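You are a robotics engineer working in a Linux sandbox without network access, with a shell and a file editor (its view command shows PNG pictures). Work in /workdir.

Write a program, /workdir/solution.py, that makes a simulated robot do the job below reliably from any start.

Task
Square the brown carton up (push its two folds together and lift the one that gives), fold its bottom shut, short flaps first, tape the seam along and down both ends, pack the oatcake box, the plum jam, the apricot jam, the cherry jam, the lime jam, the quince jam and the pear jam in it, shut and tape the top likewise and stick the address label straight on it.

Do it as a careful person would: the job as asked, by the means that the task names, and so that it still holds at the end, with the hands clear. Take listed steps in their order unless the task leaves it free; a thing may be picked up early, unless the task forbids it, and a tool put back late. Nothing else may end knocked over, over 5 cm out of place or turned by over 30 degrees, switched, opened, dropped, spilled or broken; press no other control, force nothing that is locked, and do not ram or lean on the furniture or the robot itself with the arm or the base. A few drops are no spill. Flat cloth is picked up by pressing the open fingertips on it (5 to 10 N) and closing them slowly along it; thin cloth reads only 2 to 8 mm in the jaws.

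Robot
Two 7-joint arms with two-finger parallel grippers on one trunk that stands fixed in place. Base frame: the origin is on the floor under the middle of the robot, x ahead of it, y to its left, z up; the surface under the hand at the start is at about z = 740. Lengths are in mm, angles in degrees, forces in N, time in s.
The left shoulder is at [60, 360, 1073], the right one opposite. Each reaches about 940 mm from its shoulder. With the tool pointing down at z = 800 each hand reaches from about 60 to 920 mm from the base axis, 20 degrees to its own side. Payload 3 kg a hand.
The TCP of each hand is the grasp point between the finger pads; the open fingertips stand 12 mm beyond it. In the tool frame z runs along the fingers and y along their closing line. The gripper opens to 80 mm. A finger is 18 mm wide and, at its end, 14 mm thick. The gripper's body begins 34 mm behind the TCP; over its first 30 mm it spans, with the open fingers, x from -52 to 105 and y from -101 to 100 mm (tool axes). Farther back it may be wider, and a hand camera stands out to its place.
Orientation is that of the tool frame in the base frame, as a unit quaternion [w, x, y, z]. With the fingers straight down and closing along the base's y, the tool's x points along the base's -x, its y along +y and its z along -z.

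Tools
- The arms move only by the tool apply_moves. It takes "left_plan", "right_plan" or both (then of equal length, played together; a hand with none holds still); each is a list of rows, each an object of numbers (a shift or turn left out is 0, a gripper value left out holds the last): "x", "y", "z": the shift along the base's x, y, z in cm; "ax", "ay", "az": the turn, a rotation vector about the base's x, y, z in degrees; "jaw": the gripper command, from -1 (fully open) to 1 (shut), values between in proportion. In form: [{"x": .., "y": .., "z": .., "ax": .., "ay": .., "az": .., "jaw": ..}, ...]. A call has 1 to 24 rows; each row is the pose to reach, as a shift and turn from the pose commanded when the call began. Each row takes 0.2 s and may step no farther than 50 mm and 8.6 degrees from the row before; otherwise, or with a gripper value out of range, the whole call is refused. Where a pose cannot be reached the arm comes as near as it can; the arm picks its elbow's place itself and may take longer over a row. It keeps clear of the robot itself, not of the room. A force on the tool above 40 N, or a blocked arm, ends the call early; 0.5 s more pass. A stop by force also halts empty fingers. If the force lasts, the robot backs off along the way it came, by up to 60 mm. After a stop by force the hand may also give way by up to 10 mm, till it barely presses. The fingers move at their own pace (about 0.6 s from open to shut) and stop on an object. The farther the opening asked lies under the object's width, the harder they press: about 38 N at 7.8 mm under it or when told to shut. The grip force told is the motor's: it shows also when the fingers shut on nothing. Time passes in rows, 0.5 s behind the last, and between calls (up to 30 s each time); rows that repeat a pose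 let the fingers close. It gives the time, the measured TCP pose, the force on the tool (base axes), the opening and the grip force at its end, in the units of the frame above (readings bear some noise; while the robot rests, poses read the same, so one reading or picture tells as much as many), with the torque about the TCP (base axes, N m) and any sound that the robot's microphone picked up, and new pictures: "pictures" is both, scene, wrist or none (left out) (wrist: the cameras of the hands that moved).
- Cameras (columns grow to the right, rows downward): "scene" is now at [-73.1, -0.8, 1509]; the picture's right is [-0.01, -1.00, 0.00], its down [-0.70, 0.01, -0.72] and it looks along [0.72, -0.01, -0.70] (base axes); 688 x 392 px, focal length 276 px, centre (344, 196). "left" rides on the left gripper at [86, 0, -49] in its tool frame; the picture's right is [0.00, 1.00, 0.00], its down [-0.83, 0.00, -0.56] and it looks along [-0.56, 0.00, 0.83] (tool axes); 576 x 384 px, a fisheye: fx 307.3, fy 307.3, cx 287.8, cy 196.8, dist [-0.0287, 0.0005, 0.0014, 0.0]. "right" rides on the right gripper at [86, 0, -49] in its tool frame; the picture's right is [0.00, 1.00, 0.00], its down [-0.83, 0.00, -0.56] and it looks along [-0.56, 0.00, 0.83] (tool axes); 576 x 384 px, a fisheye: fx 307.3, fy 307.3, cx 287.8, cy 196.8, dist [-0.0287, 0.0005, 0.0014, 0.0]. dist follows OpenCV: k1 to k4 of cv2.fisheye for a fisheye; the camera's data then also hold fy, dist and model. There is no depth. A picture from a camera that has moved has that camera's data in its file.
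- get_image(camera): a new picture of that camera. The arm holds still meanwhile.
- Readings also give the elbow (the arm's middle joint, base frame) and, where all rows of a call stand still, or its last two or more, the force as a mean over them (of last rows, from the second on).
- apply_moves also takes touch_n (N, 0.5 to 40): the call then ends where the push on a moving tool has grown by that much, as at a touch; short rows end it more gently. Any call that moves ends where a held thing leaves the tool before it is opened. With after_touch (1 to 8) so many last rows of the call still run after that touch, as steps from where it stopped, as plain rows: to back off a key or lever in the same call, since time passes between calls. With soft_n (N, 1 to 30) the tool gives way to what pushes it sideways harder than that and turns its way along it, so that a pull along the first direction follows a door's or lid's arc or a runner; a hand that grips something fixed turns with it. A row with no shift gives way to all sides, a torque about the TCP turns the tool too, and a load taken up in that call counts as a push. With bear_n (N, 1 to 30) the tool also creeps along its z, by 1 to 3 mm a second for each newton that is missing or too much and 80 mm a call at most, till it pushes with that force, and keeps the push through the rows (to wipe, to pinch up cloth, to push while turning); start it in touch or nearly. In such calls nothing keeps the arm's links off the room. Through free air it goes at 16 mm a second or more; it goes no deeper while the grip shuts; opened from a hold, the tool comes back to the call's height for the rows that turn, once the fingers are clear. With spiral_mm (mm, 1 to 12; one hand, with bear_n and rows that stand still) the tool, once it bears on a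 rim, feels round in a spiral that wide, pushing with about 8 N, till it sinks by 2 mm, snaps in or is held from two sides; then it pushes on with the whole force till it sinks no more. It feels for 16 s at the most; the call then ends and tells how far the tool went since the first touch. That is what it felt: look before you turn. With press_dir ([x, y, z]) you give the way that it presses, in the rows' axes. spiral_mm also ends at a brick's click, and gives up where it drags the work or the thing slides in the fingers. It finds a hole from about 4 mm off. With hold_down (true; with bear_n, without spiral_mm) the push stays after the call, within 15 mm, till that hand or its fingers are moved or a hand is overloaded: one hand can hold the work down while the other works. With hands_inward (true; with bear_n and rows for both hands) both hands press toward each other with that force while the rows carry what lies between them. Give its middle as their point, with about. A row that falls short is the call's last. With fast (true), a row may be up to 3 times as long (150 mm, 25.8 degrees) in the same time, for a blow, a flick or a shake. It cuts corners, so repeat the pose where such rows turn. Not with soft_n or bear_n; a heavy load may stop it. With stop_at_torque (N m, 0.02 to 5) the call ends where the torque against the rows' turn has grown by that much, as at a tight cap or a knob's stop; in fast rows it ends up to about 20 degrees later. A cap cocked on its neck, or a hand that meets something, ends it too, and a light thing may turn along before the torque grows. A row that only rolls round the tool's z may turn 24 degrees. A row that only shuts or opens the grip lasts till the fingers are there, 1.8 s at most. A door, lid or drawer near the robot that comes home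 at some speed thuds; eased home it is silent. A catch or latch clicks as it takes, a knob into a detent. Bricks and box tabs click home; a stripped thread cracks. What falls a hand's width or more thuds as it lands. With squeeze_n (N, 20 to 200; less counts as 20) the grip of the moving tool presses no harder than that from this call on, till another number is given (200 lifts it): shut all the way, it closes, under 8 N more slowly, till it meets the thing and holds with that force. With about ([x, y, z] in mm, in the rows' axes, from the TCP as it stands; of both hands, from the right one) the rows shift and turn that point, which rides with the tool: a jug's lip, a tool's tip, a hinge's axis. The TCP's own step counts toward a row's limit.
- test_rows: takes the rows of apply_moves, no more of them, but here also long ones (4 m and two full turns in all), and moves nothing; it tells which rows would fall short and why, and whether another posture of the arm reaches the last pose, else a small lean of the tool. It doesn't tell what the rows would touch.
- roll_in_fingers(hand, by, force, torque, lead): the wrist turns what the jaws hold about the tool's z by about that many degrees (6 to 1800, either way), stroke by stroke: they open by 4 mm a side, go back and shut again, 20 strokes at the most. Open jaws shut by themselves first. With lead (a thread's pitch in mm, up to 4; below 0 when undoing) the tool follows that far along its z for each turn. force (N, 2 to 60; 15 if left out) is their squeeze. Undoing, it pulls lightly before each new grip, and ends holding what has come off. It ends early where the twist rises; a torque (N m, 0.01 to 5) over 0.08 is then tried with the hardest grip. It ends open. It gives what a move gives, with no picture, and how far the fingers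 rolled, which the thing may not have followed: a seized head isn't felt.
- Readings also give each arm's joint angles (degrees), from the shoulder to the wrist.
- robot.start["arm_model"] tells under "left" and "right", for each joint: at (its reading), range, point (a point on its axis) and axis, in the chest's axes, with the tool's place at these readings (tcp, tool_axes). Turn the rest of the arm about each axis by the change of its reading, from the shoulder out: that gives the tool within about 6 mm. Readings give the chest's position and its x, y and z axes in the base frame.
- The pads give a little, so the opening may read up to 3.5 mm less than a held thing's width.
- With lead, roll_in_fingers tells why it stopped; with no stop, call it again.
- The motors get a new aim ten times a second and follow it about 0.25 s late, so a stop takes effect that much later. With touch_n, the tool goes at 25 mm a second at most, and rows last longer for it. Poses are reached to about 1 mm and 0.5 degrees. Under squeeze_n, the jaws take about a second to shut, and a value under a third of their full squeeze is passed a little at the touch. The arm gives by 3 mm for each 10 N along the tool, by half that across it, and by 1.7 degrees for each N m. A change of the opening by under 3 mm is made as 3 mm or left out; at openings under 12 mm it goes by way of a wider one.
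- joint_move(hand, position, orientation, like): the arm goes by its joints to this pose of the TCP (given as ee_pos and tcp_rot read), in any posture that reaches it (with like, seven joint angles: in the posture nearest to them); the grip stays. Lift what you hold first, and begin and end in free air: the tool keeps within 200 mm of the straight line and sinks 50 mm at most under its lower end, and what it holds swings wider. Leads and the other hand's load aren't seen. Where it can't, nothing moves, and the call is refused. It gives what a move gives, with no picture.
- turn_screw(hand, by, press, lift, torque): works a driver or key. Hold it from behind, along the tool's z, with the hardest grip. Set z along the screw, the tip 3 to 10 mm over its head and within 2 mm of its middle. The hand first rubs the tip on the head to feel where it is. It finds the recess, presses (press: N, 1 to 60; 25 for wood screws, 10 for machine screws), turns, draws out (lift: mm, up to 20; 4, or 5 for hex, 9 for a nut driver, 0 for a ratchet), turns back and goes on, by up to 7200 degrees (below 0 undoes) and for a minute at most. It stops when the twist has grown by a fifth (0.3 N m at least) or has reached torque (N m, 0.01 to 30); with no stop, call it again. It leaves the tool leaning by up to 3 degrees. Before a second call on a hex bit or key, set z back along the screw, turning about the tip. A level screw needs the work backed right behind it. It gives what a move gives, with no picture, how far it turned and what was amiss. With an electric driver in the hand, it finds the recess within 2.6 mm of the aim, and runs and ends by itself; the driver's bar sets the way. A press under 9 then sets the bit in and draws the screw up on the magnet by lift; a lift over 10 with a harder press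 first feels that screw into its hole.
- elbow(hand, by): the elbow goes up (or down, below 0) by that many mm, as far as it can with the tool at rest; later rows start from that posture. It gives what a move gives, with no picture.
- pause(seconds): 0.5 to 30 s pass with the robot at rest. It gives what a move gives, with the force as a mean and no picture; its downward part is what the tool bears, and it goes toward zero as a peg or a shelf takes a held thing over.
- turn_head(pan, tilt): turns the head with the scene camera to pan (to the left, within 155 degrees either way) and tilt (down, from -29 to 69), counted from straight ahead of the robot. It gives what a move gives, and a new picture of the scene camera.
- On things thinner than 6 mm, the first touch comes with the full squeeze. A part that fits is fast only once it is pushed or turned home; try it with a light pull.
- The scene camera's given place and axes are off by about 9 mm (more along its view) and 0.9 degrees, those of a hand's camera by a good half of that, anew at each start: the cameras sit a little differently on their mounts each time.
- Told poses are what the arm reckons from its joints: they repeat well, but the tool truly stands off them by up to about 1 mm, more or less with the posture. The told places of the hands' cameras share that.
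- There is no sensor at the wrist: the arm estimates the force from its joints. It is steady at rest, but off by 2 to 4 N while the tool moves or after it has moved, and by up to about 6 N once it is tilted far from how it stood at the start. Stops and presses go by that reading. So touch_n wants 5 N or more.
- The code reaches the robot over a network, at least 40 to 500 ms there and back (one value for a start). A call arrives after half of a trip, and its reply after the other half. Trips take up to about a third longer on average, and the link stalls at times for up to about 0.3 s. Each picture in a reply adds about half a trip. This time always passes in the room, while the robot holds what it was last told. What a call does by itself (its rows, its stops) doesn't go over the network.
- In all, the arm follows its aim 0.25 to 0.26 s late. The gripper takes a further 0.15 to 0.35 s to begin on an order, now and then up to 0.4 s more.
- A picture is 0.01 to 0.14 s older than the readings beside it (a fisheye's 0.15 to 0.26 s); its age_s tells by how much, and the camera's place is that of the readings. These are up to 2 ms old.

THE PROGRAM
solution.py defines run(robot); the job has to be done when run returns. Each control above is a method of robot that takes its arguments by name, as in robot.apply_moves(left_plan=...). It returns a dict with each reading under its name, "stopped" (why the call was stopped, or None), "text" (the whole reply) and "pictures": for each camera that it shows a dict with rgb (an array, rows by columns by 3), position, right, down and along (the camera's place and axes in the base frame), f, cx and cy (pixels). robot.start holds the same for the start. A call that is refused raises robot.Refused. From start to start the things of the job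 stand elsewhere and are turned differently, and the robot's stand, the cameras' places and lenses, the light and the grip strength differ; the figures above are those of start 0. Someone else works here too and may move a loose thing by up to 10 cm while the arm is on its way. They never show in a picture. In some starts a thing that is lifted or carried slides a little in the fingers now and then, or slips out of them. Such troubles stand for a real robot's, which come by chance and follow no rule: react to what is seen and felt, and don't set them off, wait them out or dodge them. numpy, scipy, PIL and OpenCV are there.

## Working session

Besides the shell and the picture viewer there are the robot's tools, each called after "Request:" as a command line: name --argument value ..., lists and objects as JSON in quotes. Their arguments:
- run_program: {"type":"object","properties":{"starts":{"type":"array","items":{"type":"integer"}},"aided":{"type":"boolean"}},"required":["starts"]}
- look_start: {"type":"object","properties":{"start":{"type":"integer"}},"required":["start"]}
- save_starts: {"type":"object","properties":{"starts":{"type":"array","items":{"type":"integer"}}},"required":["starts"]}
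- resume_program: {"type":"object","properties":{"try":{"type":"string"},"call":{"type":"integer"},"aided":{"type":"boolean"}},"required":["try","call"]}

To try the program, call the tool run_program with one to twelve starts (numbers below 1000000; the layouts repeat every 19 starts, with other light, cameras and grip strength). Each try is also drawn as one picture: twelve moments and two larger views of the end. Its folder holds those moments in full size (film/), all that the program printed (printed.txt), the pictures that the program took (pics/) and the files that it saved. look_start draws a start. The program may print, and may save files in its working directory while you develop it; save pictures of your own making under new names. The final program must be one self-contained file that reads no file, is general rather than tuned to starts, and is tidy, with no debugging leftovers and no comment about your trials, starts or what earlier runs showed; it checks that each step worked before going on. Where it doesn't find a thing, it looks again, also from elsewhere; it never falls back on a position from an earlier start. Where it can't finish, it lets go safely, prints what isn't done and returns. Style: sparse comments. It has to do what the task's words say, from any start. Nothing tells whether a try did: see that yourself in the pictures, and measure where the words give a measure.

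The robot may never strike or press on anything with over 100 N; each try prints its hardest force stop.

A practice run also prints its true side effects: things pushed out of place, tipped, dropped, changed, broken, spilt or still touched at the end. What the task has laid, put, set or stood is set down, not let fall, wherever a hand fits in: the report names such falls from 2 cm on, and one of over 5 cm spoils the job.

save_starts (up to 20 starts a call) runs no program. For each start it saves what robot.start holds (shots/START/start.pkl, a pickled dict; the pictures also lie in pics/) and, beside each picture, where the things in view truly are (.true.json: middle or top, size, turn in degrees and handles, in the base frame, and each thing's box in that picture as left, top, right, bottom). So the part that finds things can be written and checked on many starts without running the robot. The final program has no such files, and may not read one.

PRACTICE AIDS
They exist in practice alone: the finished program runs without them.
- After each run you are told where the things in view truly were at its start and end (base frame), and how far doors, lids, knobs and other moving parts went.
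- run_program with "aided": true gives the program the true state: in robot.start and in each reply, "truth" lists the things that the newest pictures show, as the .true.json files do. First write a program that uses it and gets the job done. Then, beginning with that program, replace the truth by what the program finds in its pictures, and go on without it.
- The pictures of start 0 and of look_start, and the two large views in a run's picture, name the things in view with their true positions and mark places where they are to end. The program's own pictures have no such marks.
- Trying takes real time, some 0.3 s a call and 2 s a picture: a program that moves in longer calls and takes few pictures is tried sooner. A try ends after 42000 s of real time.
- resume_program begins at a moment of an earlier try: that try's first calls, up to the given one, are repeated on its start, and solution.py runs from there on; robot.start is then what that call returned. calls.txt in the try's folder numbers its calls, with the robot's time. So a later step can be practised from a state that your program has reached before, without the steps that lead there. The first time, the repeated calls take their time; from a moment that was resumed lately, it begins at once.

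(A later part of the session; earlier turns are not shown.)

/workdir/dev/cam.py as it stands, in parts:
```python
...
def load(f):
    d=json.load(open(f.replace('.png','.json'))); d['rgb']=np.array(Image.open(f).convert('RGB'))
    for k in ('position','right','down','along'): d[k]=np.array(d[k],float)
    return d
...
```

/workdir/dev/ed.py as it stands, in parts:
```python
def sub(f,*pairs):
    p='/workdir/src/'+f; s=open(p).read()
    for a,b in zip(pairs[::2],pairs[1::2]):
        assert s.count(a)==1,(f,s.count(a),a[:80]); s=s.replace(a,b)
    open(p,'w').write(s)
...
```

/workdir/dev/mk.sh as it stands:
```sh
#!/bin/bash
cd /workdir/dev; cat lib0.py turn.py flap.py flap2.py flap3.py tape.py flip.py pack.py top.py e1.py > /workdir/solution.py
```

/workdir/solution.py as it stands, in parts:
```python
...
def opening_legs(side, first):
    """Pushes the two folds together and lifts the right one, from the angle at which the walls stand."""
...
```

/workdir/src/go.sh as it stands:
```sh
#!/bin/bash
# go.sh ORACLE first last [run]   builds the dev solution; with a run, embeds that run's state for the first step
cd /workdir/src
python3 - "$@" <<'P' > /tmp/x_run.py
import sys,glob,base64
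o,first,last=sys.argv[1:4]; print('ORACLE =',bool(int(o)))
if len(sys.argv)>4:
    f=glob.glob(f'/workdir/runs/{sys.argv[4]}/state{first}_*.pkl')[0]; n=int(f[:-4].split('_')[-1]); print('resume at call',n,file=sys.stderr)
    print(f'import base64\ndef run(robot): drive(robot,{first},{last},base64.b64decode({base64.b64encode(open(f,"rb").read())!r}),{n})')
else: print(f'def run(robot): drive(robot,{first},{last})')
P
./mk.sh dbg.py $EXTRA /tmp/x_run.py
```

```bash
cd /workdir/src; cat p6_job.py
```

```text
# ---------------------------------------------------------------- the job

SURVEY = ((20, 300, 1080, 0, 0), (130, 220, 1040, 55, 8), (100, 370, 940, 0, 8),
          (170, 340, 1080, -90, 12), (240, 330, 1020, -170, 8))
SHOULDERS = {h: vec(60, side * 360, 1073) for h, side in SIDES.items()}
TURN_UP = dict(low=TABLE + 88.5, high=TABLE + 135.5, rolls=(30, -60), dips=(12, 12), carry=TABLE + 172)
TURN_OVER = dict(low=TABLE + 107, high=TABLE + 82, rolls=(180, 0), dips=(-12, -3, -.1, -.1, .1, .1, 4, 13), carry=TABLE + 180)


def grasps(kind, pitches):
    """Ways to hold a thing, in its own frame."""
    if kind is GUN:
        return [(vec(-pitch * .8 * (pitch > 0), 0, TABLE + 29), Ry(-pitch) @ DOWN, 56) for pitch in pitches]
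    return [(vec(0, 0, kind.top - 3 - max(0, abs(pitch) - 12) / 3), Rz(yaw) @ Ry(-pitch) @ DOWN, opening)
            for opening in (80, 62) for pitch in pitches for yaw in range(0, 360, 15 if kind is JAR else 180)]


class Job:
    def __init__(self, robot):
        self.robot, self.bot = robot, Pilot(robot)
        self.green, self.mounts = {}, {h: np.zeros(6) for h in SIDES}
        self.held, self.unsure = {}, False

    # ---- looking

    def view(self, hand):
        picture = self.robot.get_image(camera=hand)['pictures'][hand]
        if hand not in self.green:
            self.green[hand] = table_colour(picture)
        return View(picture, self.green[hand], self.mounts[hand])

    def survey(self):
        bot = self.bot
        bot.table, bot.half_width = find_table([View(p, table_colour(p), np.zeros(6)) for p in self.robot.start['pictures'].values()])
        views = {h: [] for h in SIDES}
        for x, y, z, yaw, pitch in SURVEY:
            bot.travel({h: [(vec(x, s * y, z), Rz(s * yaw) @ Ry(pitch) @ DOWN, 80)] for h, s in SIDES.items()}, bot.table)
            for h in SIDES:
                views[h].append(self.view(h))
        every = views[LEFT] + views[RIGHT]
        area = bot.table.moved(300, 0), 760, 1240
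        self.box, self.label, self.gun, self.carton = (Thing(k, k.search(every, *area)[0][1]) for k in (BOX, LABEL, GUN, FLAT))
        bot.things = [self.box, self.label, self.gun, self.carton]

        def lids():
            found = JAR.search(every, bot.table.moved(230, 0), 500, 1200, count=12)
            return [Frame(f.x, f.y, 0) for score, f in found if score > .4 and bot.gap(f.at(0, 0, TABLE), bot.things) > 12]

        self.mounts = calibrate(views, lids()[:6])
        bot.table, bot.half_width = find_table(every)
        jars = [Thing(JAR, f) for f in (JAR.fit(every, f) for f in lids()) if f][:6]
        for thing in bot.things:
            thing.frame = thing.kind.fit(every, thing.frame) or thing.frame
        if len(jars) < 6:
            raise Trouble('not all jars are in sight')
        self.goods = [self.box] + name_jams(every, jars)
        bot.things += jars
        self.gun_home = self.gun.frame
        x = bot.table.x + 92
        self.work = Frame(x, -3 - .6 * (x - 620), -4)

    def refind(self, thing, views, size=260):
        """Finds a thing at or near its last place. Tells whether it was found."""
        others = [t for t in self.bot.things if t is not thing]
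        places = [f for score, f in thing.kind.search(views, thing.frame, size + 160, size + 160, count=4)
                  if score > .4 and f.distance(thing.frame) < size / 2 and self.bot.gap(f.at(0, 0, thing.kind.top - 15), others) > 5]
        for place in places:
            frame = thing.kind.fit(views, place)
            if frame:
                thing.frame = frame
                return True
        return False

    def look_for(self, hand, thing):
        for z, back, yaw in ((960, 50, 0), (1040, 110, 30), (1040, 110, -30)):
            self.bot.travel({hand: [(vec(min(thing.frame.x - back, 760), np.clip(thing.frame.y, -380, 440), z), Rz(yaw) @ DOWN, 80)]})
            if self.refind(thing, [self.view(hand)], 400):
                return
        raise Trouble(f'the {thing.name} is not to be found')

    def inspect(self, shape, angles, hands=SIDES):
        """Looks at the carton from its ends and finds its place and the angles of its shape."""
        z = max(shape(angles)[..., 2].max() + 110, TABLE + 290)
        self.bot.travel({h: [(vec(0, SIDES[h] * 250, z), crosswise(SIDES[h], 14), 80)] for h in hands}, self.carton.frame)
        self.carton.frame, angles = self.fit_carton([self.view(h) for h in hands], shape, angles)
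        P = shape(angles)
        self.carton.blocks = [(0, 0, abs(P[..., 0]).max(), abs(P[..., 1]).max(), 0, P[..., 2].max())]
        return angles

    # ---- picking and placing

    def choose(self, hand, options, thing):
        """The best of some (frame, grasp) pairs for a hand, or None."""
        bot, ranked = self.bot, []
        for rank, (frame, grasp) in enumerate(options):
            p, R, opening = frame.pose(*grasp)
            room = bot.room_along(hand, [(p + UP * z, R) for z in (0, 20, 50, 100)], opening=opening, skip=thing)
            stretch = norm(p - 210 * R[:, 2] - SHOULDERS[hand])
            twist = abs(lean_and_yaw(hand, R) - lean_and_yaw(hand, bot.aim[hand][1]))[2]
            if room > 2 and stretch < 835:
                ranked.append((min(room, 20) - max(0, stretch - 760) / 3 - twist / 25 - norm(lean_and_yaw(hand, R)[:2]) / 3
                               + opening / 4, rank))
        for _, rank in sorted(ranked, reverse=True)[:12]:
            frame, grasp = options[rank]
            if bot.plan(hand, [frame.pose(*offset(grasp, 0, 0, z)) for z in (45, 0, 45)])[0] > 8:
                return options[rank]
        return None

    def pick(self, hand, thing, pitches):
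        bot = self.bot
        width, squeeze = {JAR: (49, 20), BOX: (39, 20), GUN: (22, 200)}[thing.kind]
        for _ in range(6):
            choice = self.choose(hand, [(thing.frame, g) for g in grasps(thing.kind, pitches)], thing)
            if choice is None:
                return False
            planned, grasp = choice
            bot.travel({hand: [offset(grasp, 0, 0, z) for z in (45, 0, 45)]}, planned)
            if not self.refind(thing, [self.view(hand)]):
                self.look_for(hand, thing)
                continue
            if thing.kind is not GUN:
                thing.frame = thing.frame.moved(0, 0, wrap(planned.yaw - thing.frame.yaw) if thing.kind is JAR
                                                else 180 * round(wrap(planned.yaw - thing.frame.yaw) / 180))
            if thing.frame.distance(planned) > 10 or abs(wrap(thing.frame.yaw - planned.yaw)) > 8:
                continue
            bot.play({hand: [offset(grasp, 0, 0, 30)]}, thing.frame)
            if not bot.feel(hand, thing.frame.at(*grasp[0]), 9) and abs(bot.grip(hand, 0, squeeze_n=squeeze) - width) < 4:
                bot.things.remove(thing)
                self.held[hand] = thing, grasp
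                bot.load[hand] = (thing.corners() - grasp[0]) @ grasp[1]
                bot.shift({hand: UP * 88}, step=16)
                return True
            bot.grip(hand, grasp[2])
            bot.shift({hand: UP * 45}, step=20)
        raise Trouble(f'the {thing.name} cannot be picked up')

    def put(self, hand, frame, pose, play, clear, blind):
        """Lowers what a hand holds till it stands, with the tool at a pose, and lets go. Tells if there was room."""
        bot = self.bot
        bot.travel({hand: [offset(pose[:2], 0, 0, z) for z in (clear, 0, clear)]}, frame)
        if blind:
            bot.play({hand: [offset(pose[:2], 0, 0, clear - blind)]}, frame, step=12, rest=1)
        bot.feel(hand, frame.at(*pose[0]) - 3 * UP, 7)
        if bot.pose(hand)[0][2] > pose[0][2] + 18:
            bot.play({hand: [offset(pose[:2], 0, 0, clear)]}, frame, step=20)
            return False
        bot.grip(hand, min(80, bot.width(hand) + play))
        del self.held[hand]
        bot.load[hand] = np.zeros((0, 3))
        bot.shift({hand: UP * 30}, step=12)
        bot.shift({hand: UP * (clear - 25)})
        return True

    def put_on_table(self, hand, frames):
        thing, grasp = self.held[hand]
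        while True:
            choice = self.choose(hand, [(f, (*grasp[:2], grasp[2] - 10)) for f in frames], thing)
            if choice is None:
                raise Trouble(f'no place for the {thing.name}')
            if self.put(hand, choice[0], grasp, 14, 88, 0):
                break
            frames = [f for f in frames if f.distance(choice[0]) > 70]
        thing.frame = choice[0]
        self.bot.things.append(thing)

    def look_over(self):
        """Makes sure of where the loose things are now."""
        self.bot.travel({h: [(vec(40, s * 310, 1050), DOWN, 80)] for h, s in SIDES.items()}, self.bot.table)
        views = {h: self.view(h) for h in SIDES}
        for thing in self.bot.things:
            if thing is not self.carton:
                seen = [views[self.hand_for(thing)]]
                if not thing.kind.fit(seen, thing.frame):
                    self.refind(thing, seen)

    def hand_for(self, thing):
        return LEFT if thing.frame.y > self.work.y else RIGHT

    def swept(self, squaring):
        """Low points that the hands and the carton will pass."""
        P = [self.work.at(x, y, TABLE) for x in np.linspace(-95, 95, 6) for y in np.linspace(-130, 130, 8)]
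        for side in (1, -1):
            moves = [(self.work, tuck_legs(side, RIM)), (BASE, tumbling_legs(side, self.work, self.work, **TURN_OVER))]
            if squaring:
                flat = self.carton.frame
                moves += [(flat, opening_legs(side)), (BASE, tumbling_legs(side, flat, flat, **TURN_UP))]
                P += [flat.at(x, side * y, TABLE) for x in np.linspace(-136, 136, 9) for y in (0, 100, 170, 215)]
            for frame, legs in moves:
                P += [point for p, R, w in sum(legs, []) for point in frame.points(p + hand_points(w) @ R.T)]
        P = np.array(P)
        return P[P[:, 2] < JAR_TOP + 15] * (1, 1, 0) + UP * TABLE

    def make_room(self, squaring=True):
        """Stands goods aside that are in the way, or that will be hard to reach."""
        bot = self.bot
        for _ in range(10):
            if self.unsure:
                self.look_over()
                self.unsure = False
            swept = self.swept(squaring)
            awkward = [t for t in self.goods if t in bot.things and (
                t.gap(swept).min() < 18 or norm((t.frame.origin - SHOULDERS[self.hand_for(t)])[:2]) > 790)]
            if not awkward:
                return
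            self.unsure = len(awkward) == 1
            for thing in awkward:
                hand = self.hand_for(thing)
                if self.pick(hand, thing, (0, 15, -15, 30, -30, 42, -42)):
                    self.put_on_table(hand, self.free_places(hand, thing, swept))
                    break
            else:
                raise Trouble(f'the {awkward[0].name} cannot be got out of the way')

    def free_places(self, hand, thing, swept):
        bot, places = self.bot, []
        for x in np.arange(40, 420, 15):
            for y in np.arange(0, bot.half_width - 70, 15):
                for yaw in (0,) if thing.kind is JAR else (0, 45, 90, 135):
                    place = Thing(thing.kind, bot.table.moved(x, SIDES[hand] * y, yaw))
                    corners = place.frame.points(thing.corners())
                    corners = corners[corners[:, 2] < TABLE + 1]
                    room = min(bot.gap(corners, bot.things).min(), bot.table.local(corners)[:, 0].min() + 10)
                    if room > 25 and norm((place.frame.origin - SHOULDERS[hand])[:2]) < 760:
                        spare = place.gap(swept).min()
                        if spare > 28:
                            places.append((min(room, 45) + min(spare, 50) / 2 - place.frame.distance(thing.frame) / 25, place.frame))
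        apart = []
        for _, f in sorted(places, key=lambda place: -place[0]):
            if len(apart) < 4 and all(f.distance(g) > 40 for g in apart):
                apart.append(f)
        return [f.moved(0, 0, yaw) for f in apart for yaw in range(0, 360, 30 if thing.kind is JAR else 180)]

    # ---- the steps

    def square(self):
        angle = 0
        for _ in range(4):
            if self.open_out(angle):
                self.carton.frame = self.carton.frame.moved(0, -20)
            angle = self.inspect(lying, [90])[0]
            if abs(angle - 90) < 9:
                return
            angle = 0 if angle < 6 else min(angle, 80)
        raise Trouble('the carton does not stay square')

    def open_out(self, angle):
        bot, frame = self.bot, self.carton.frame
        down, meet, lift = bot.begin(frame, opening_legs, angle)
        bot.play(down, frame, step=20)
        bot.play(meet, frame, step=8)
        bot.play(lift, frame, step=5, degrees=4, rest=2)
        bot.press({RIGHT: -UP}, lambda: bot.force(RIGHT)[2], 18, 1.7, 10)
        bot.shift({LEFT: [(0, 45, 4), (0, 90, 60), (0, 90, 150)]}, frame, step=25)
        p, R = bot.pose(RIGHT)
        arc = [(p + frame.R @ vec(0, 170 * (cos(102) - cos(a)), 170 * (sin(a) - sin(102)) - 3), R) for a in range(105, 141, 5)]
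        bot.play({RIGHT: arc[:4]}, step=6, rest=1)
        try:
            bot.play({RIGHT: arc[4:]}, step=5, touch_n=10)
        except Stopped:
            pass
        p = bot.pose(RIGHT)[0]
        bot.play({RIGHT: [(p + frame.R @ vec(0, 170 * (cos(135) - cos(a)) - 6, 170 * (sin(a) - sin(135)) + 10), R)
                          for a in range(130, 94, -5)]}, step=8)
        bot.shift({RIGHT: (0, -60, 60)}, frame)
        return True

    def tumble(self, how):
        bot = self.bot
        near, clasp_it, carry, release, away = bot.begin(
            BASE, lambda side: tumbling_legs(side, self.carton.frame, self.work, **how))
        bot.play(near, step=30)
        bot.play(clasp_it, step=4)
        bot.play({h: [clasp(s, self.carton.frame, how['low'], how['rolls'][0], how['dips'][0])] for h, s in SIDES.items()}, step=3, rest=2)
        if (bot.force(LEFT) - bot.force(RIGHT)) @ self.carton.frame.R[:, 1] / 2 < 9:
            raise Trouble('the carton is not between the hands')
        bot.play(carry, step=14, degrees=6)
        bot.play(release, step=3)
        bot.play(away)
        self.carton.frame = self.work

    def stand(self):
        self.tumble(TURN_UP)

    def turn_over(self):
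        self.tumble(TURN_OVER)

    def shut(self, shape, rim, angles):
        bot = self.bot
        angles = self.inspect(shape, angles)
        near, fold, away = bot.begin(self.carton.frame, crease_short_legs, rim, min(angles[:2]) - 2)
        bot.play(near, self.carton.frame)
        bot.play(fold, self.carton.frame, step=12, rest=1)
        bot.play(away, self.carton.frame, step=25)

        angles = self.inspect(shape, [50, 50, *angles[2:]])
        legs = bot.begin(self.carton.frame, tuck_legs, rim)
        for leg, step in zip(legs, (40, 8, 40, 8, 20)):
            bot.play(leg, self.carton.frame, step=step, degrees=8, rest=2)

        angles = self.inspect(shape, [85, 85, 28, 28])
        legs = bot.begin(self.carton.frame, crease_long_legs, rim)
        for leg, step in zip(legs, (40, 8, 10, 30)):
            bot.play(leg, self.carton.frame, step=step, rest=1)
        self.inspect(shape, [87, 87, 45, 45])

    def tape(self, shape, rim):
        bot, top = self.bot, rim + LID
        near, shut = bot.begin(self.carton.frame, hold_legs, rim, hands=[LEFT])
        bot.play(near, self.carton.frame)
        bot.play(shut, self.carton.frame, rest=2)
        self.inspect(shape, [90] * 4, [RIGHT])
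        if not self.pick(RIGHT, self.gun, (0, 4)):
            raise Trouble('the tape gun is out of reach')
        frame = self.carton.frame
        down, meet, up, first, second, end, cut, away = bot.begin(
            frame, taping_legs, self.held[RIGHT][1], top, hands=[RIGHT], like=vec(61, 4, -42, 139, -156, 53, -4))
        bot.play(down, frame, rest=2)
        tare = bot.force(RIGHT)[2]
        bot.play(meet, frame, step=4, rest=2)
        bot.play(up, frame, step=5, rest=2)
        sink = bot.press({RIGHT: -UP}, lambda: bot.force(RIGHT)[2] - tare, 9, 5.6, 5)
        bot.play({RIGHT: [offset(w, 0, 0, -sink) for w in first[RIGHT]]}, frame, step=8, rest=2)
        bot.shift({LEFT: UP * 12}, step=4)
        bot.play({LEFT: [(*offset(bot.aim[LEFT], 0, 30, 40), 80), frame.pose((-15, 270, top + 150), crosswise(1, 20)),
                         frame.pose((-45, 410, top + 300), crosswise(1, 10))]})
        bot.play({RIGHT: [offset(w, 0, 0, -sink) for w in second[RIGHT]]}, frame, step=8, degrees=4, rest=2)
        stay = by_point((0, -45, top), crosswise(1, 10), (9, 0, 12))
        over = [(vec(0, 20, top + 300), stay[1]), offset(stay, 0, 0, 200)]
        bot.play({LEFT: over + [offset(stay, 0, 0, 20)]}, frame)
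        bot.play({LEFT: [offset(stay, 0, 0, -4)]}, frame, step=5, rest=2)
        bot.play(end, frame, step=5, rest=2)
        bot.play(cut, frame, step=8, degrees=3)
        bot.play({LEFT: [offset(stay, 0, 0, 120), over[0], (vec(-45, 440, top + 320), stay[1])]}, frame)
        bot.play(away, frame)
        self.put_on_table(RIGHT, [self.gun_home])
        if min(self.inspect(shape, [90] * 4)[2:]) < 80:
            raise Trouble('the tape does not hold the flaps')

    def spread(self):
        bot = self.bot
        self.inspect(TOP_UP, [0] * 4)
        for legs, angles in ((spread_short_legs, [-58, -58, 0, 0]), (spread_long_legs, [-58, -58, -18, -18])):
            near, fold, away = bot.begin(self.carton.frame, legs)
            bot.play(near, self.carton.frame, step=25)
            bot.play(fold, self.carton.frame, step=10, rest=1)
            bot.play(away, self.carton.frame, step=25)
            self.inspect(TOP_UP, angles)

    def pack(self):
        bot = self.bot
        slots = {h: [(55, 0, 12), (-55, 180, 12), (0, 0, -12)] for h in SIDES}
        for thing in self.goods:
            hand = self.hand_for(thing)
            side = SIDES[hand]
            x, yaw, pitch = (28, 0, 0) if thing is self.box else slots[hand].pop(0)
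            if not self.pick(hand, thing, (pitch,)):
                raise Trouble(f'the {thing.name} is out of reach')
            if thing is self.box:
                pose = vec(x, 0, BOX_TOP + 1), DOWN
            else:
                lean = Rx(side * 10)
                pose = vec(x, side * 76, TABLE + 8 + 25 * sin(10)) + lean @ UP * 61, lean @ Rz(yaw) @ Ry(-pitch) @ DOWN
            self.put(hand, self.carton.frame, pose, 7, 190, 172)
            bot.shift({hand: (0, side * 200, 20)}, self.carton.frame)

    def stick_label(self):
        bot = self.bot
        R = tool((1, 0, -1), (0, 1, 0))
        legs = [(vec(-95, 0, LABEL_TOP + 90), R, 40), (vec(-85, 0, LABEL_TOP + 8), R, 40)]
        bot.travel({LEFT: legs}, self.label.frame)
        self.refind(self.label, [self.view(LEFT)])
        frame = self.label.frame
        bot.play({LEFT: [(vec(-85, 0, LABEL_TOP + 8), R, 26)]}, frame)
        bot.play({LEFT: [(vec(-55, 0, LABEL_TOP + 6), R), (vec(-46, 0, LABEL_TOP + 12), R), (vec(-40, 0, LABEL_TOP + 20), R)]}, frame, step=4, rest=1)
        bot.grip(LEFT, 0, squeeze_n=20)
        bot.shift({LEFT: (-10, 0, 10)}, frame, step=4)
        bot.shift({LEFT: (-30, 0, 120)}, frame, step=15)
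        self.view(LEFT)
        frame, top = self.carton.frame, RIM + LID
        lay = [(vec(42, d - 14, top + z), Rz(-90) @ R) for d, z in ((65, 130), (65, 92), (72, 80), (88, 55), (100, 32), (104, 21))]
        bot.travel({LEFT: lay + [offset(lay[-1], 0, 60, 60)]}, frame)
        bot.play({LEFT: lay}, frame, step=6, rest=1)
        bot.grip(LEFT, 12)
        bot.shift({LEFT: (0, 30, 0)}, frame, step=5)
        bot.shift({LEFT: (0, 30, 60)}, frame, step=15)
        self.inspect(TOP_UP, [90] * 4)

    def steps(self):
        return (('looking round', self.survey), ('making room', self.make_room),
                ('squaring the carton', self.square), ('standing it bottom up', self.stand),
                ('shutting the bottom', lambda: self.shut(BOTTOM_UP, HIGH_RIM, [0] * 4)),
                ('taping the bottom', lambda: self.tape(BOTTOM_UP, HIGH_RIM)),
                ('turning it over', self.turn_over), ('spreading the flaps', self.spread), ('packing', self.pack),
                ('shutting the top', lambda: self.shut(TOP_UP, RIM, [-58, -58, -18, -18])),
                ('taping the top', lambda: self.tape(TOP_UP, RIM)), ('sticking the label on', self.stick_label))
```

```bash
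cd /workdir/src; cat dbg.py; cat ../dev/lg.py ../dev/ed.py ../dev/data.py ../dev/lib.py; ls ../dev ../runs | tail -80
```

```text
# ---- development only
import json, sys, time, pickle, traceback, os, copy
np.set_printoptions(precision=1,suppress=True,linewidth=220)
class Spy:
    def __init__(s,r,n=0): s.r=r; s.start=r.start; s.Refused=r.Refused; s.n=n; s.tag=''; s.truth={}; s.T={}; s.log=open('log.jsonl','w')
    def say(s,*a):
        s.log.write(json.dumps(dict(call='say',n=s.n,tag=s.tag,text=' '.join(map(str,a))))+'\n'); s.log.flush()
    def __getattr__(s,name):
        f=getattr(s.r,name)
        def call(**k):
            try: out=f(**k)
            except s.Refused as e: s.say('REFUSED',name,e); raise
            s.n+=1
            rec={a:v for a,v in out.items() if a not in('pictures','text')}; rec.update(n=s.n,call=name,tag=s.tag)
            fr=[x for x in traceback.extract_stack()[:-1] if x.filename.endswith('solution.py')]
            rec['where']='>'.join(f'{x.name}:{x.lineno}' for x in fr if x.name not in('run','<lambda>','send','<module>','<listcomp>','drive'))
            note=' / '.join(l for l in out['text'].split('\n') if l.strip() and not l.startswith(('time_s','left_','right_','chest','head','truth','stops so far','picture')) and 'joints allow' not in l)
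            rec['note']=note
            if name=='get_image':
                s.truth[k['camera']]={t['name']:t for t in out.get('truth') or []}; s.T.update(s.truth[k['camera']]); p=out['pictures'][k['camera']]
                rec['camera']=k['camera']; rec['pic']={a:v for a,v in p.items() if a!='rgb'}
                rec['file']=f"p{s.n:03d}_{k['camera']}.png"; cv2.imwrite(rec['file'],np.asarray(p['rgb'])[...,::-1]); rec['note']=''
            else: rec.pop('truth',None)
            s.log.write(json.dumps(rec,default=lambda a:np.asarray(a).tolist())+'\n'); s.log.flush()
            return out
        return call
def oracle(T,shape,angles,old):
    C={k[13:]:v for k,v in T.items() if k.startswith('brown carton')}
    ang=[C[k]['now'] if 'back' not in k else 180-C[k]['now'] for k in ('left wall','right wall','back wall') if k in C]
    W={k:vec(*C[k]['centre']) for k in ('left wall','right wall') if k in C}
    if len(W)==2: c=(W['left wall']+W['right wall'])/2; f=Frame(*c[:2],bearing(W['left wall']-W['right wall'])-90)
    else:
        k=next(iter(W)); ax=[C[n]['axis'] for n in C if n.endswith('flap') and n.startswith(('left','right'))]
        yaw=wrap(bearing(ax[0]),180) if ax else old.yaw
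        f=Frame(*W[k][:2],yaw).moved(0,-122 if k[0]=='l' else 122)
    if shape is lying: return f,ang[:1],ang[:1]
    part=' bottom flap' if shape is BOTTOM_UP else ' top flap'
    names=('left','right')+(('back','front') if shape is BOTTOM_UP else ('front','back'))
    return f,[C[n+part]['now'] if n+part in C else a for n,a in zip(names,angles)],ang[:1]
ORACLE=False
def trueframe(T,thing):
    n={'label':'address label','tape gun':'blue tape gun','flat carton':'brown carton'}.get(thing.name,thing.name)
    if n not in T: return None
    t=T[n]
    if thing.kind is LABEL: return Frame(*t['centre'][:2],t['yaw']+90)
    if thing.kind is GUN: return Frame(*t['handles'][0][:2],t['yaw']).moved(50,0)
    if thing.kind is FLAT: return Frame(*t['centre'][:2],t['yaw']+90).moved(0,-85)
    return Frame(*t['centre'][:2],t['yaw'])
class DevJob(Job):
    def refind(s,thing,views,*a):
        old=thing.frame; ok=Job.refind(s,thing,views,*a); t=trueframe(s.robot.T,thing); f=thing.frame
        e=None if t is None else vec(*t.local(f.origin)[:2],0 if thing.kind is JAR else wrap(f.yaw-t.yaw,180))
        s.robot.say('REFIND' if not ok or f.distance(old)>5 or e is not None and abs(e).max()>2.5 else 'refind',thing.name,ok,'moved',round(f.distance(old),1),'err',e); return ok
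    def fit_carton(s,views,shape,angles):
        r=s.robot; T={}
        for h in (list(SIDES) if len(views)==2 else [RIGHT]): T.update(r.truth.get(h,{}))
        tr=oracle(T,shape,angles,s.carton.frame) if T else None
        got=tr[:2] if ORACLE else Job.fit_carton(s,views,shape,angles)
        d=lambda f:(round(f.x,1),round(f.y,1),round(f.yaw,1))
        r.say('CARTON',{lying:'lying',TOP_UP:'top',BOTTOM_UP:'bottom'}[shape],len(views),'guess',d(s.carton.frame),[round(a) for a in angles],'got',d(got[0]),[round(a) for a in got[1]],*(('true',d(tr[0]),[round(a) for a in tr[1]],tr[2]) if tr else ()))
        return got
def freeze(job):
    K={JAR:'JAR',BOX:'BOX',LABEL:'LABEL',GUN:'GUN',FLAT:'FLAT'}
    class P(pickle.Pickler):
        def persistent_id(s,o):
            if isinstance(o,Kind): return K[o]
            if o is job.robot: return 'robot'
            if isinstance(o,type) and o.__name__ in globals() and globals()[o.__name__] is o and o.__module__!='numpy' and not o.__module__.startswith('scipy'): return o.__name__
    import io; f=io.BytesIO(); st=job.bot.state; job.bot.state=None; P(f).dump(job); job.bot.state=st; return f.getvalue()
def thaw(data,robot):
    class U(pickle.Unpickler):
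        def persistent_load(s,k): return robot if k=='robot' else globals()[k]
    import io; job=U(io.BytesIO(data)).load(); job.bot.state=robot.start; return job
def drive(robot,first=0,last=99,state=None,n=0):
    r=Spy(robot,n); job=DevJob(r) if state is None else thaw(state,r); t0=time.time()
    for i,(name,step) in enumerate(job.steps()):
        if not first<=i<=last: continue
        r.tag=name; r.say('STEP',i,name,'wall',round(time.time()-t0))
        if i: open(f'state{i}_{r.n}.pkl','wb').write(freeze(job))
        try: step()
        except Exception as e:
            w='>'.join(f'{x.name}:{x.lineno}' for x in traceback.extract_tb(e.__traceback__)[1:])
            print('FAIL',i,name,r.n,w,repr(e)[:300]); r.say('FAIL',w,repr(e)); 
            for h in SIDES: r.get_image(camera=h)
            return job
        if i==0: r.say('THINGS',[(t.name[:5],round(t.frame.x),round(t.frame.y),round(t.frame.yaw)) for t in job.bot.things],'table',round(job.bot.table.x),round(job.bot.table.y),round(job.bot.table.yaw,1),job.bot.half_width)
    open(f'state{i+1 if last==99 else last+1}_{r.n}.pkl','wb').write(freeze(job))
    print('done',r.n,round(time.time()-t0)); return job
import sys,json,glob,numpy as np
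np.set_printoptions(precision=0,suppress=True,linewidth=220)
# lg.py run [from to]  : says and notes; with a range all calls
runs=sorted(glob.glob('/workdir/runs/'+sys.argv[1]+'*')); rng=list(map(int,sys.argv[2:4])) if len(sys.argv)>3 else None
pat=sys.argv[2] if len(sys.argv)==3 else None
import re
I=lambda v:'['+' '.join('%d'%round(x) for x in v)+']'
for run in runs:
  if len(runs)>1: print('==',run.split('/')[-1])
  for l in open(run+'/log.jsonl'):
    r=json.loads(l); o=None
    if rng and not rng[0]<=r['n']<=rng[1]: continue
    note=re.sub(r'\(the readings.*?\)|; the commanded pose.*?(/|$)|stopped in ','',r.get('note','')).replace('the force on the tool ','')
    w='>'.join(r.get('where','').split('>')[-3:])
    if r['call']=='say': o=f"{r['n']} {r['text']}"
    elif rng:
        o=f"{r['n']} {r['call'][:5]} {w} "+('' if r['call']=='get_image' else ' '.join(f"{h[0]}{I(r[h+'_ee_pos'])}F{I(r[h+'_contact_force'])}w{r[h+'_gripper_width']:.0f}" for h in ('left','right')))+' '+note[:200]
    elif note and not re.fullmatch(r'(heard: (rip|snap|, )+|row \d+ \(\w+ hand\): changed by as much as was asked| / )+',note): o=f"{r['n']} {w} {note[:220]}"
    if o and (not pat or re.search(pat,o)): print(o)
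def sub(f,*pairs):
    p='/workdir/src/'+f; s=open(p).read()
    for a,b in zip(pairs[::2],pairs[1::2]):
        assert s.count(a)==1,(f,s.count(a),a[:80]); s=s.replace(a,b)
    open(p,'w').write(s)
def between(f,a,b,new):
    p='/workdir/src/'+f; s=open(p).read(); assert s.count(a)==1,(f,s.count(a),a); i=s.index(a); j=s.index(b,i+1) if b else len(s)
    open(p,'w').write(s[:i]+new+s[j:])
import json,sys,glob,numpy as np,cv2
from PIL import Image
def log(run): return [json.loads(l) for l in open(f'/workdir/runs/{run}/log.jsonl')]
def pics(run,tag=None):
    out=[]
    for r in log(run):
        if r['call']=='get_image' and (tag is None or r['tag'].startswith(tag)):
            p=dict(r['pic']); p['rgb']=np.array(Image.open(f"/workdir/runs/{run}/{r['file']}").convert('RGB')); p['rec']=r; p['hand']=r['camera']
            p['truth']={t['name']:t for t in r.get('truth') or []}
            for k in ('position','right','down','along'): p[k]=np.array(p[k],float)
            out.append(p)
    return out
import glob
for _f in sorted(glob.glob('/workdir/src/p[0-9]_*.py')): exec(compile(open(_f).read(),_f,'exec'))
from data import *
import pickle,time,os
np.set_printoptions(precision=1,suppress=True,linewidth=220)
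def save(im,f='/workdir/v/a.png'): Image.fromarray(np.uint8(im)).save(f)
def trueframes(T):
    o={}
    for n,t in T.items():
        if n.endswith(' jam') or n=='oatcake box': o[n]=Frame(*t['centre'][:2],t['yaw'])
        elif n=='address label': o[n]=Frame(*t['centre'][:2],t['yaw']+90)
        elif n=='blue tape gun': o[n]=Frame(*t['handles'][0][:2],t['yaw']).moved(50,0)
        elif n=='brown carton': o[n]=Frame(*t['centre'][:2],t['yaw']+90).moved(0,-85)
    return o
def err(f,t,period=360): return 'None' if f is None else str(vec(*t.local(f.origin)[:2],wrap(f.yaw-t.yaw,period)))
t1.py
t2.py
t3.py
t4.py
t5.py
tape.py
top.py
turn.py

../runs:
002_start0
003_start0
004_start0
005_start0
006_start0
007_start0
008_start0
009_start0
010_start0
011_start0
012_start0
013_start0
014_start0
015_start0
016_start0
017_start0
018_start0
019_start0
020_start0
021_start0
022_start0
023_start0
024_start0
025_start0
026_start0
027_start0
028_start0
029_start0
030_start0
031_start0
032_start0
033_start0
034_start0
035_start0
036_start0
037_start0
038_start0
039_start0
040_start0
041_start0
042_start0
043_start0
044_start0
045_start0
046_start0
047_start0
048_start0
049_start0
050_start0
051_start0
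052_start0
053_start0
054_start0
055_start0
056_start0
057_start0
058_start0
059_start0
060_start0
061_start0
062_start0
063_start0
065_start0
065_start11
065_start13
066_start0
067_start0
067_start13
067_start3
067_start7
```

```bash
cd /workdir/dev; python3 - <<'P'
from ed import *
sub('p6_job.py',"moves += [(flat, opening_legs(side)),","moves += [(flat, opening_legs(side, 0)),")
P
cd ../src; cat mk.sh; ./go.sh 1 0 11; cd ../dev; cat t3.py | head -40; python3 -m pyflakes /workdir/solution.py 2>&1 | head -20; ls ../runs/067_start0 ../runs/066_start0 | head -60
```

```text
#!/bin/bash
cd /workdir/src; cat p[0-9]_*.py "$@" > /workdir/solution.py; python3 -m py_compile /workdir/solution.py
from lib import *
import sys
class Fake:
    start=pickle.load(open('/workdir/shots/0/start.pkl','rb'))
b=Pilot(Fake)
def best(hand,path,frame,like=None):
    path=[frame.pose(*w) for w in path]
    Q=b.postures(hand,*path[0][:2])
    if not len(Q): return -999,None
    m=b.trace(hand,Q,densify(path))[1]
    return m.max(),Q[m.argmax()]
def grasp(u,pitch): return vec(u,0,TABLE+29),Ry(-pitch)@DOWN
if __name__=='__main__':
  for ty in (-20,100):
    b.table=Frame(530,ty,0)
    for W in ((645,0,0),(660,30,0),(675,0,0),(675,50,0),(675,50,12),(675,100,0),(675,100,12)):
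        if abs(W[1]-ty)>101: continue
        F=Frame(*W); t=time.time(); out=[]
        for name,hs,fn in (('crs',SIDES,lambda s:crease_short_legs(s,RIM,-58)),('tuck',SIDES,lambda s:tuck_legs(s,RIM)),('tuckH',SIDES,lambda s:tuck_legs(s,HIGH_RIM)),('crl',SIDES,lambda s:crease_long_legs(s,RIM)),
            ('tape',[RIGHT],lambda s:taping_legs(s,grasp(0,0),RIM+6)),('tapeH',[RIGHT],lambda s:taping_legs(s,grasp(0,0),HIGH_RIM+6)),('tape15',[RIGHT],lambda s:taping_legs(s,grasp(-10,15),RIM+6))):
            out.append(name+' '+'/'.join('%d'%best(h,sum(fn(SIDES[h]),[]),F)[0] for h in hs))
        out.append('flip '+'/'.join('%d'%best(h,sum(tumbling_legs(SIDES[h],F,F,847,822,(180,0),(-12,-.01,-.01,-.01,.01,.01,6,13),920),[]),BASE)[0] for h in SIDES))
        print(ty,W,*out,round(time.time()-t,1))
python3.13: No module named pyflakes
../runs/066_start0:
calls.txt
film
film.png
log.jsonl
p004_left.png
p005_right.png
p008_left.png
p009_right.png
p012_left.png
p013_right.png
p016_left.png
p017_right.png
p020_left.png
p021_right.png
p024_left.png
p040_left.png
p053_right.png
p069_right.png
p085_left.png
p086_right.png
p090_left.png
p091_right.png
p095_left.png
p096_right.png
p100_left.png
p101_right.png
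p114_left.png
p115_right.png
p116_left.png
p117_right.png
pics
printed.txt
solution.py
state1_21.pkl
state2_81.pkl

../runs/067_start0:
calls.txt
film
film.png
log.jsonl
p004_left.png
p005_right.png
p008_left.png
p009_right.png
p012_left.png
p013_right.png
p016_left.png
p017_right.png
p020_left.png
p021_right.png
p022_left.png
p023_right.png
pics
printed.txt
solution.py
state1_21.pkl
```

```bash
cd /workdir/dev; ls ../shots | tr '\n' ' '; ls ../shots/0 ../shots/0/pics; python3 - <<'P'
import json,glob
f=glob.glob('/workdir/shots/0/pics/*scene*.true.json')[0]
d=json.load(open(f)); print(type(d)); 
for t in (d if isinstance(d,list) else d['things']): print({k:v for k,v in t.items() if k!='box'})
P
ls /workdir/dev /workdir; python3 lg.py 067_start13 | head
```

```text
0 1 10 1005 11 12 13 14 15 16 17 18 19 2 20013 24 3 30 4 43 5 6 7 8 9 ../shots/0:
pics
start.pkl

../shots/0/pics:
000_left.json
000_left.png
000_left.true.json
000_right.json
000_right.png
000_right.true.json
000_scene.json
000_scene.png
000_scene.true.json
<class 'dict'>
{'name': 'oatcake box', 'centre': [719.0, 250.0, 770.0], 'size': [100.0, 40.0, 60.0], 'yaw': 57.0, 'tilt': 0, 'foot_top_z': [740.0, 800.0]}
{'name': 'brown carton inside', 'top': [675.0, 70.0, 828.0], 'size': [228.0, 158.0], 'yaw': -90.0}
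{'name': 'plum jam', 'centre': [765.0, 368.0, 772.0], 'size': [50.0, 50.0, 64.0], 'yaw': 77.0, 'tilt': 0, 'foot_top_z': [740.0, 804.0]}
{'name': 'apricot jam', 'centre': [563.0, 234.0, 772.0], 'size': [50.0, 50.0, 64.0], 'yaw': 22.0, 'tilt': 0, 'foot_top_z': [740.0, 804.0]}
{'name': 'cherry jam', 'centre': [625.0, 432.0, 772.0], 'size': [50.0, 50.0, 64.0], 'yaw': -41.0, 'tilt': 0, 'foot_top_z': [740.0, 804.0]}
{'name': 'lime jam', 'centre': [599.0, -341.0, 772.0], 'size': [50.0, 50.0, 64.0], 'yaw': 100.0, 'tilt': 0, 'foot_top_z': [740.0, 804.0]}
{'name': 'quince jam', 'centre': [593.0, -466.0, 772.0], 'size': [50.0, 50.0, 64.0], 'yaw': -20.0, 'tilt': 0, 'foot_top_z': [740.0, 804.0]}
{'name': 'pear jam', 'centre': [690.0, -287.0, 772.0], 'size': [50.0, 50.0, 64.0], 'yaw': -75.0, 'tilt': 0, 'foot_top_z': [740.0, 804.0]}
{'name': 'address label', 'centre': [845.0, 295.0, 815.0], 'size': [76.0, 114.0, 0.0], 'yaw': -90.0, 'tilt': 0, 'foot_top_z': [814.0, 816.0]}
{'name': 'brown carton back bottom flap', 'centre': [626.0, -100.0, 752.0], 'handles': [[591.0, -139.0, 752.0]], 'moves': 'turns', 'axis': [0.0, -1.0, 0.0], 'pivot': [669.0, -100.0, 752.0], 'now': 0.0, 'shut_open': [90.0, 0.0]}
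{'name': 'brown carton back wall', 'centre': [720.0, -100.0, 752.0], 'moves': 'turns', 'axis': [-1.0, 0.0, 0.0], 'pivot': [720.0, -220.0, 750.0], 'now': 178.0, 'shut_open': [90.0, 0.0]}
{'name': 'brown carton back top flap', 'centre': [814.0, -100.0, 752.0], 'handles': [[849.0, -100.0, 752.0]], 'moves': 'turns', 'axis': [0.0, 1.0, 0.0], 'pivot': [771.0, -100.0, 752.0], 'now': 0.0, 'shut_open': [90.0, 0.0]}
{'name': 'blue tape gun', 'centre': [834.0, -371.0, 769.0], 'size': [307.0, 125.0, 58.0], 'yaw': 10.0, 'tilt': 0, 'foot_top_z': [740.0, 798.0], 'handles': [[745.0, -404.0, 769.0]]}
{'name': 'brown carton left bottom flap', 'centre': [630.0, 105.0, 749.0], 'handles': [[595.0, 78.0, 750.0]], 'moves': 'turns', 'axis': [0.0, -1.0, 0.03], 'pivot': [673.0, 105.0, 749.0], 'now': 0.0, 'shut_open': [90.0, 0.0]}
{'name': 'brown carton left wall', 'centre': [720.0, 105.0, 749.0], 'moves': 'turns', 'axis': [-1.0, 0.0, 0.0], 'pivot': [720.0, 20.0, 750.0], 'now': 2.0, 'shut_open': [90.0, 0.0]}
{'name': 'brown carton front bottom flap', 'centre': [626.0, 70.0, 742.0], 'handles': [[591.0, 109.0, 742.0]], 'moves': 'turns', 'axis': [0.0, 1.0, 0.0], 'pivot': [669.0, 70.0, 742.0], 'now': 0.0, 'shut_open': [90.0, 0.0]}
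/workdir:
__pycache__
dev
pics
runs
shots
solution.py
src
start0
v

/workdir/dev:
cam.py
data.py
e1.py
ed.py
flap.py
flap2.py
flap3.py
flip.py
kin.py
last.sh
lay.py
lg.py
lib.py
lib0.py
mk.sh
pack.py
sheet.py
swivel.py
t1.py
t2.py
t3.py
t4.py
t5.py
tape.py
top.py
turn.py
0 STEP 0 looking round wall 0
21 THINGS [('oatca', 617, 496, 2), ('label', 878, 382, -6), ('tape ', 799, -304, 13), ('flat ', 705, 97, 23), ('quinc', 585, -283, 0), ('cherr', 958, 242, 0), ('lime ', 593, -158, 0), ('apric', 740, 555, 0), ('plum ', 716, 403, 0), ('pear ', 757, -166, 0)] table 527 90 0.3 607.5619053881906
21 STEP 1 making room wall 28
21 FAIL make_room:1101>swept:1087 TypeError("opening_legs() missing 1 required positional argument: 'first'")
```

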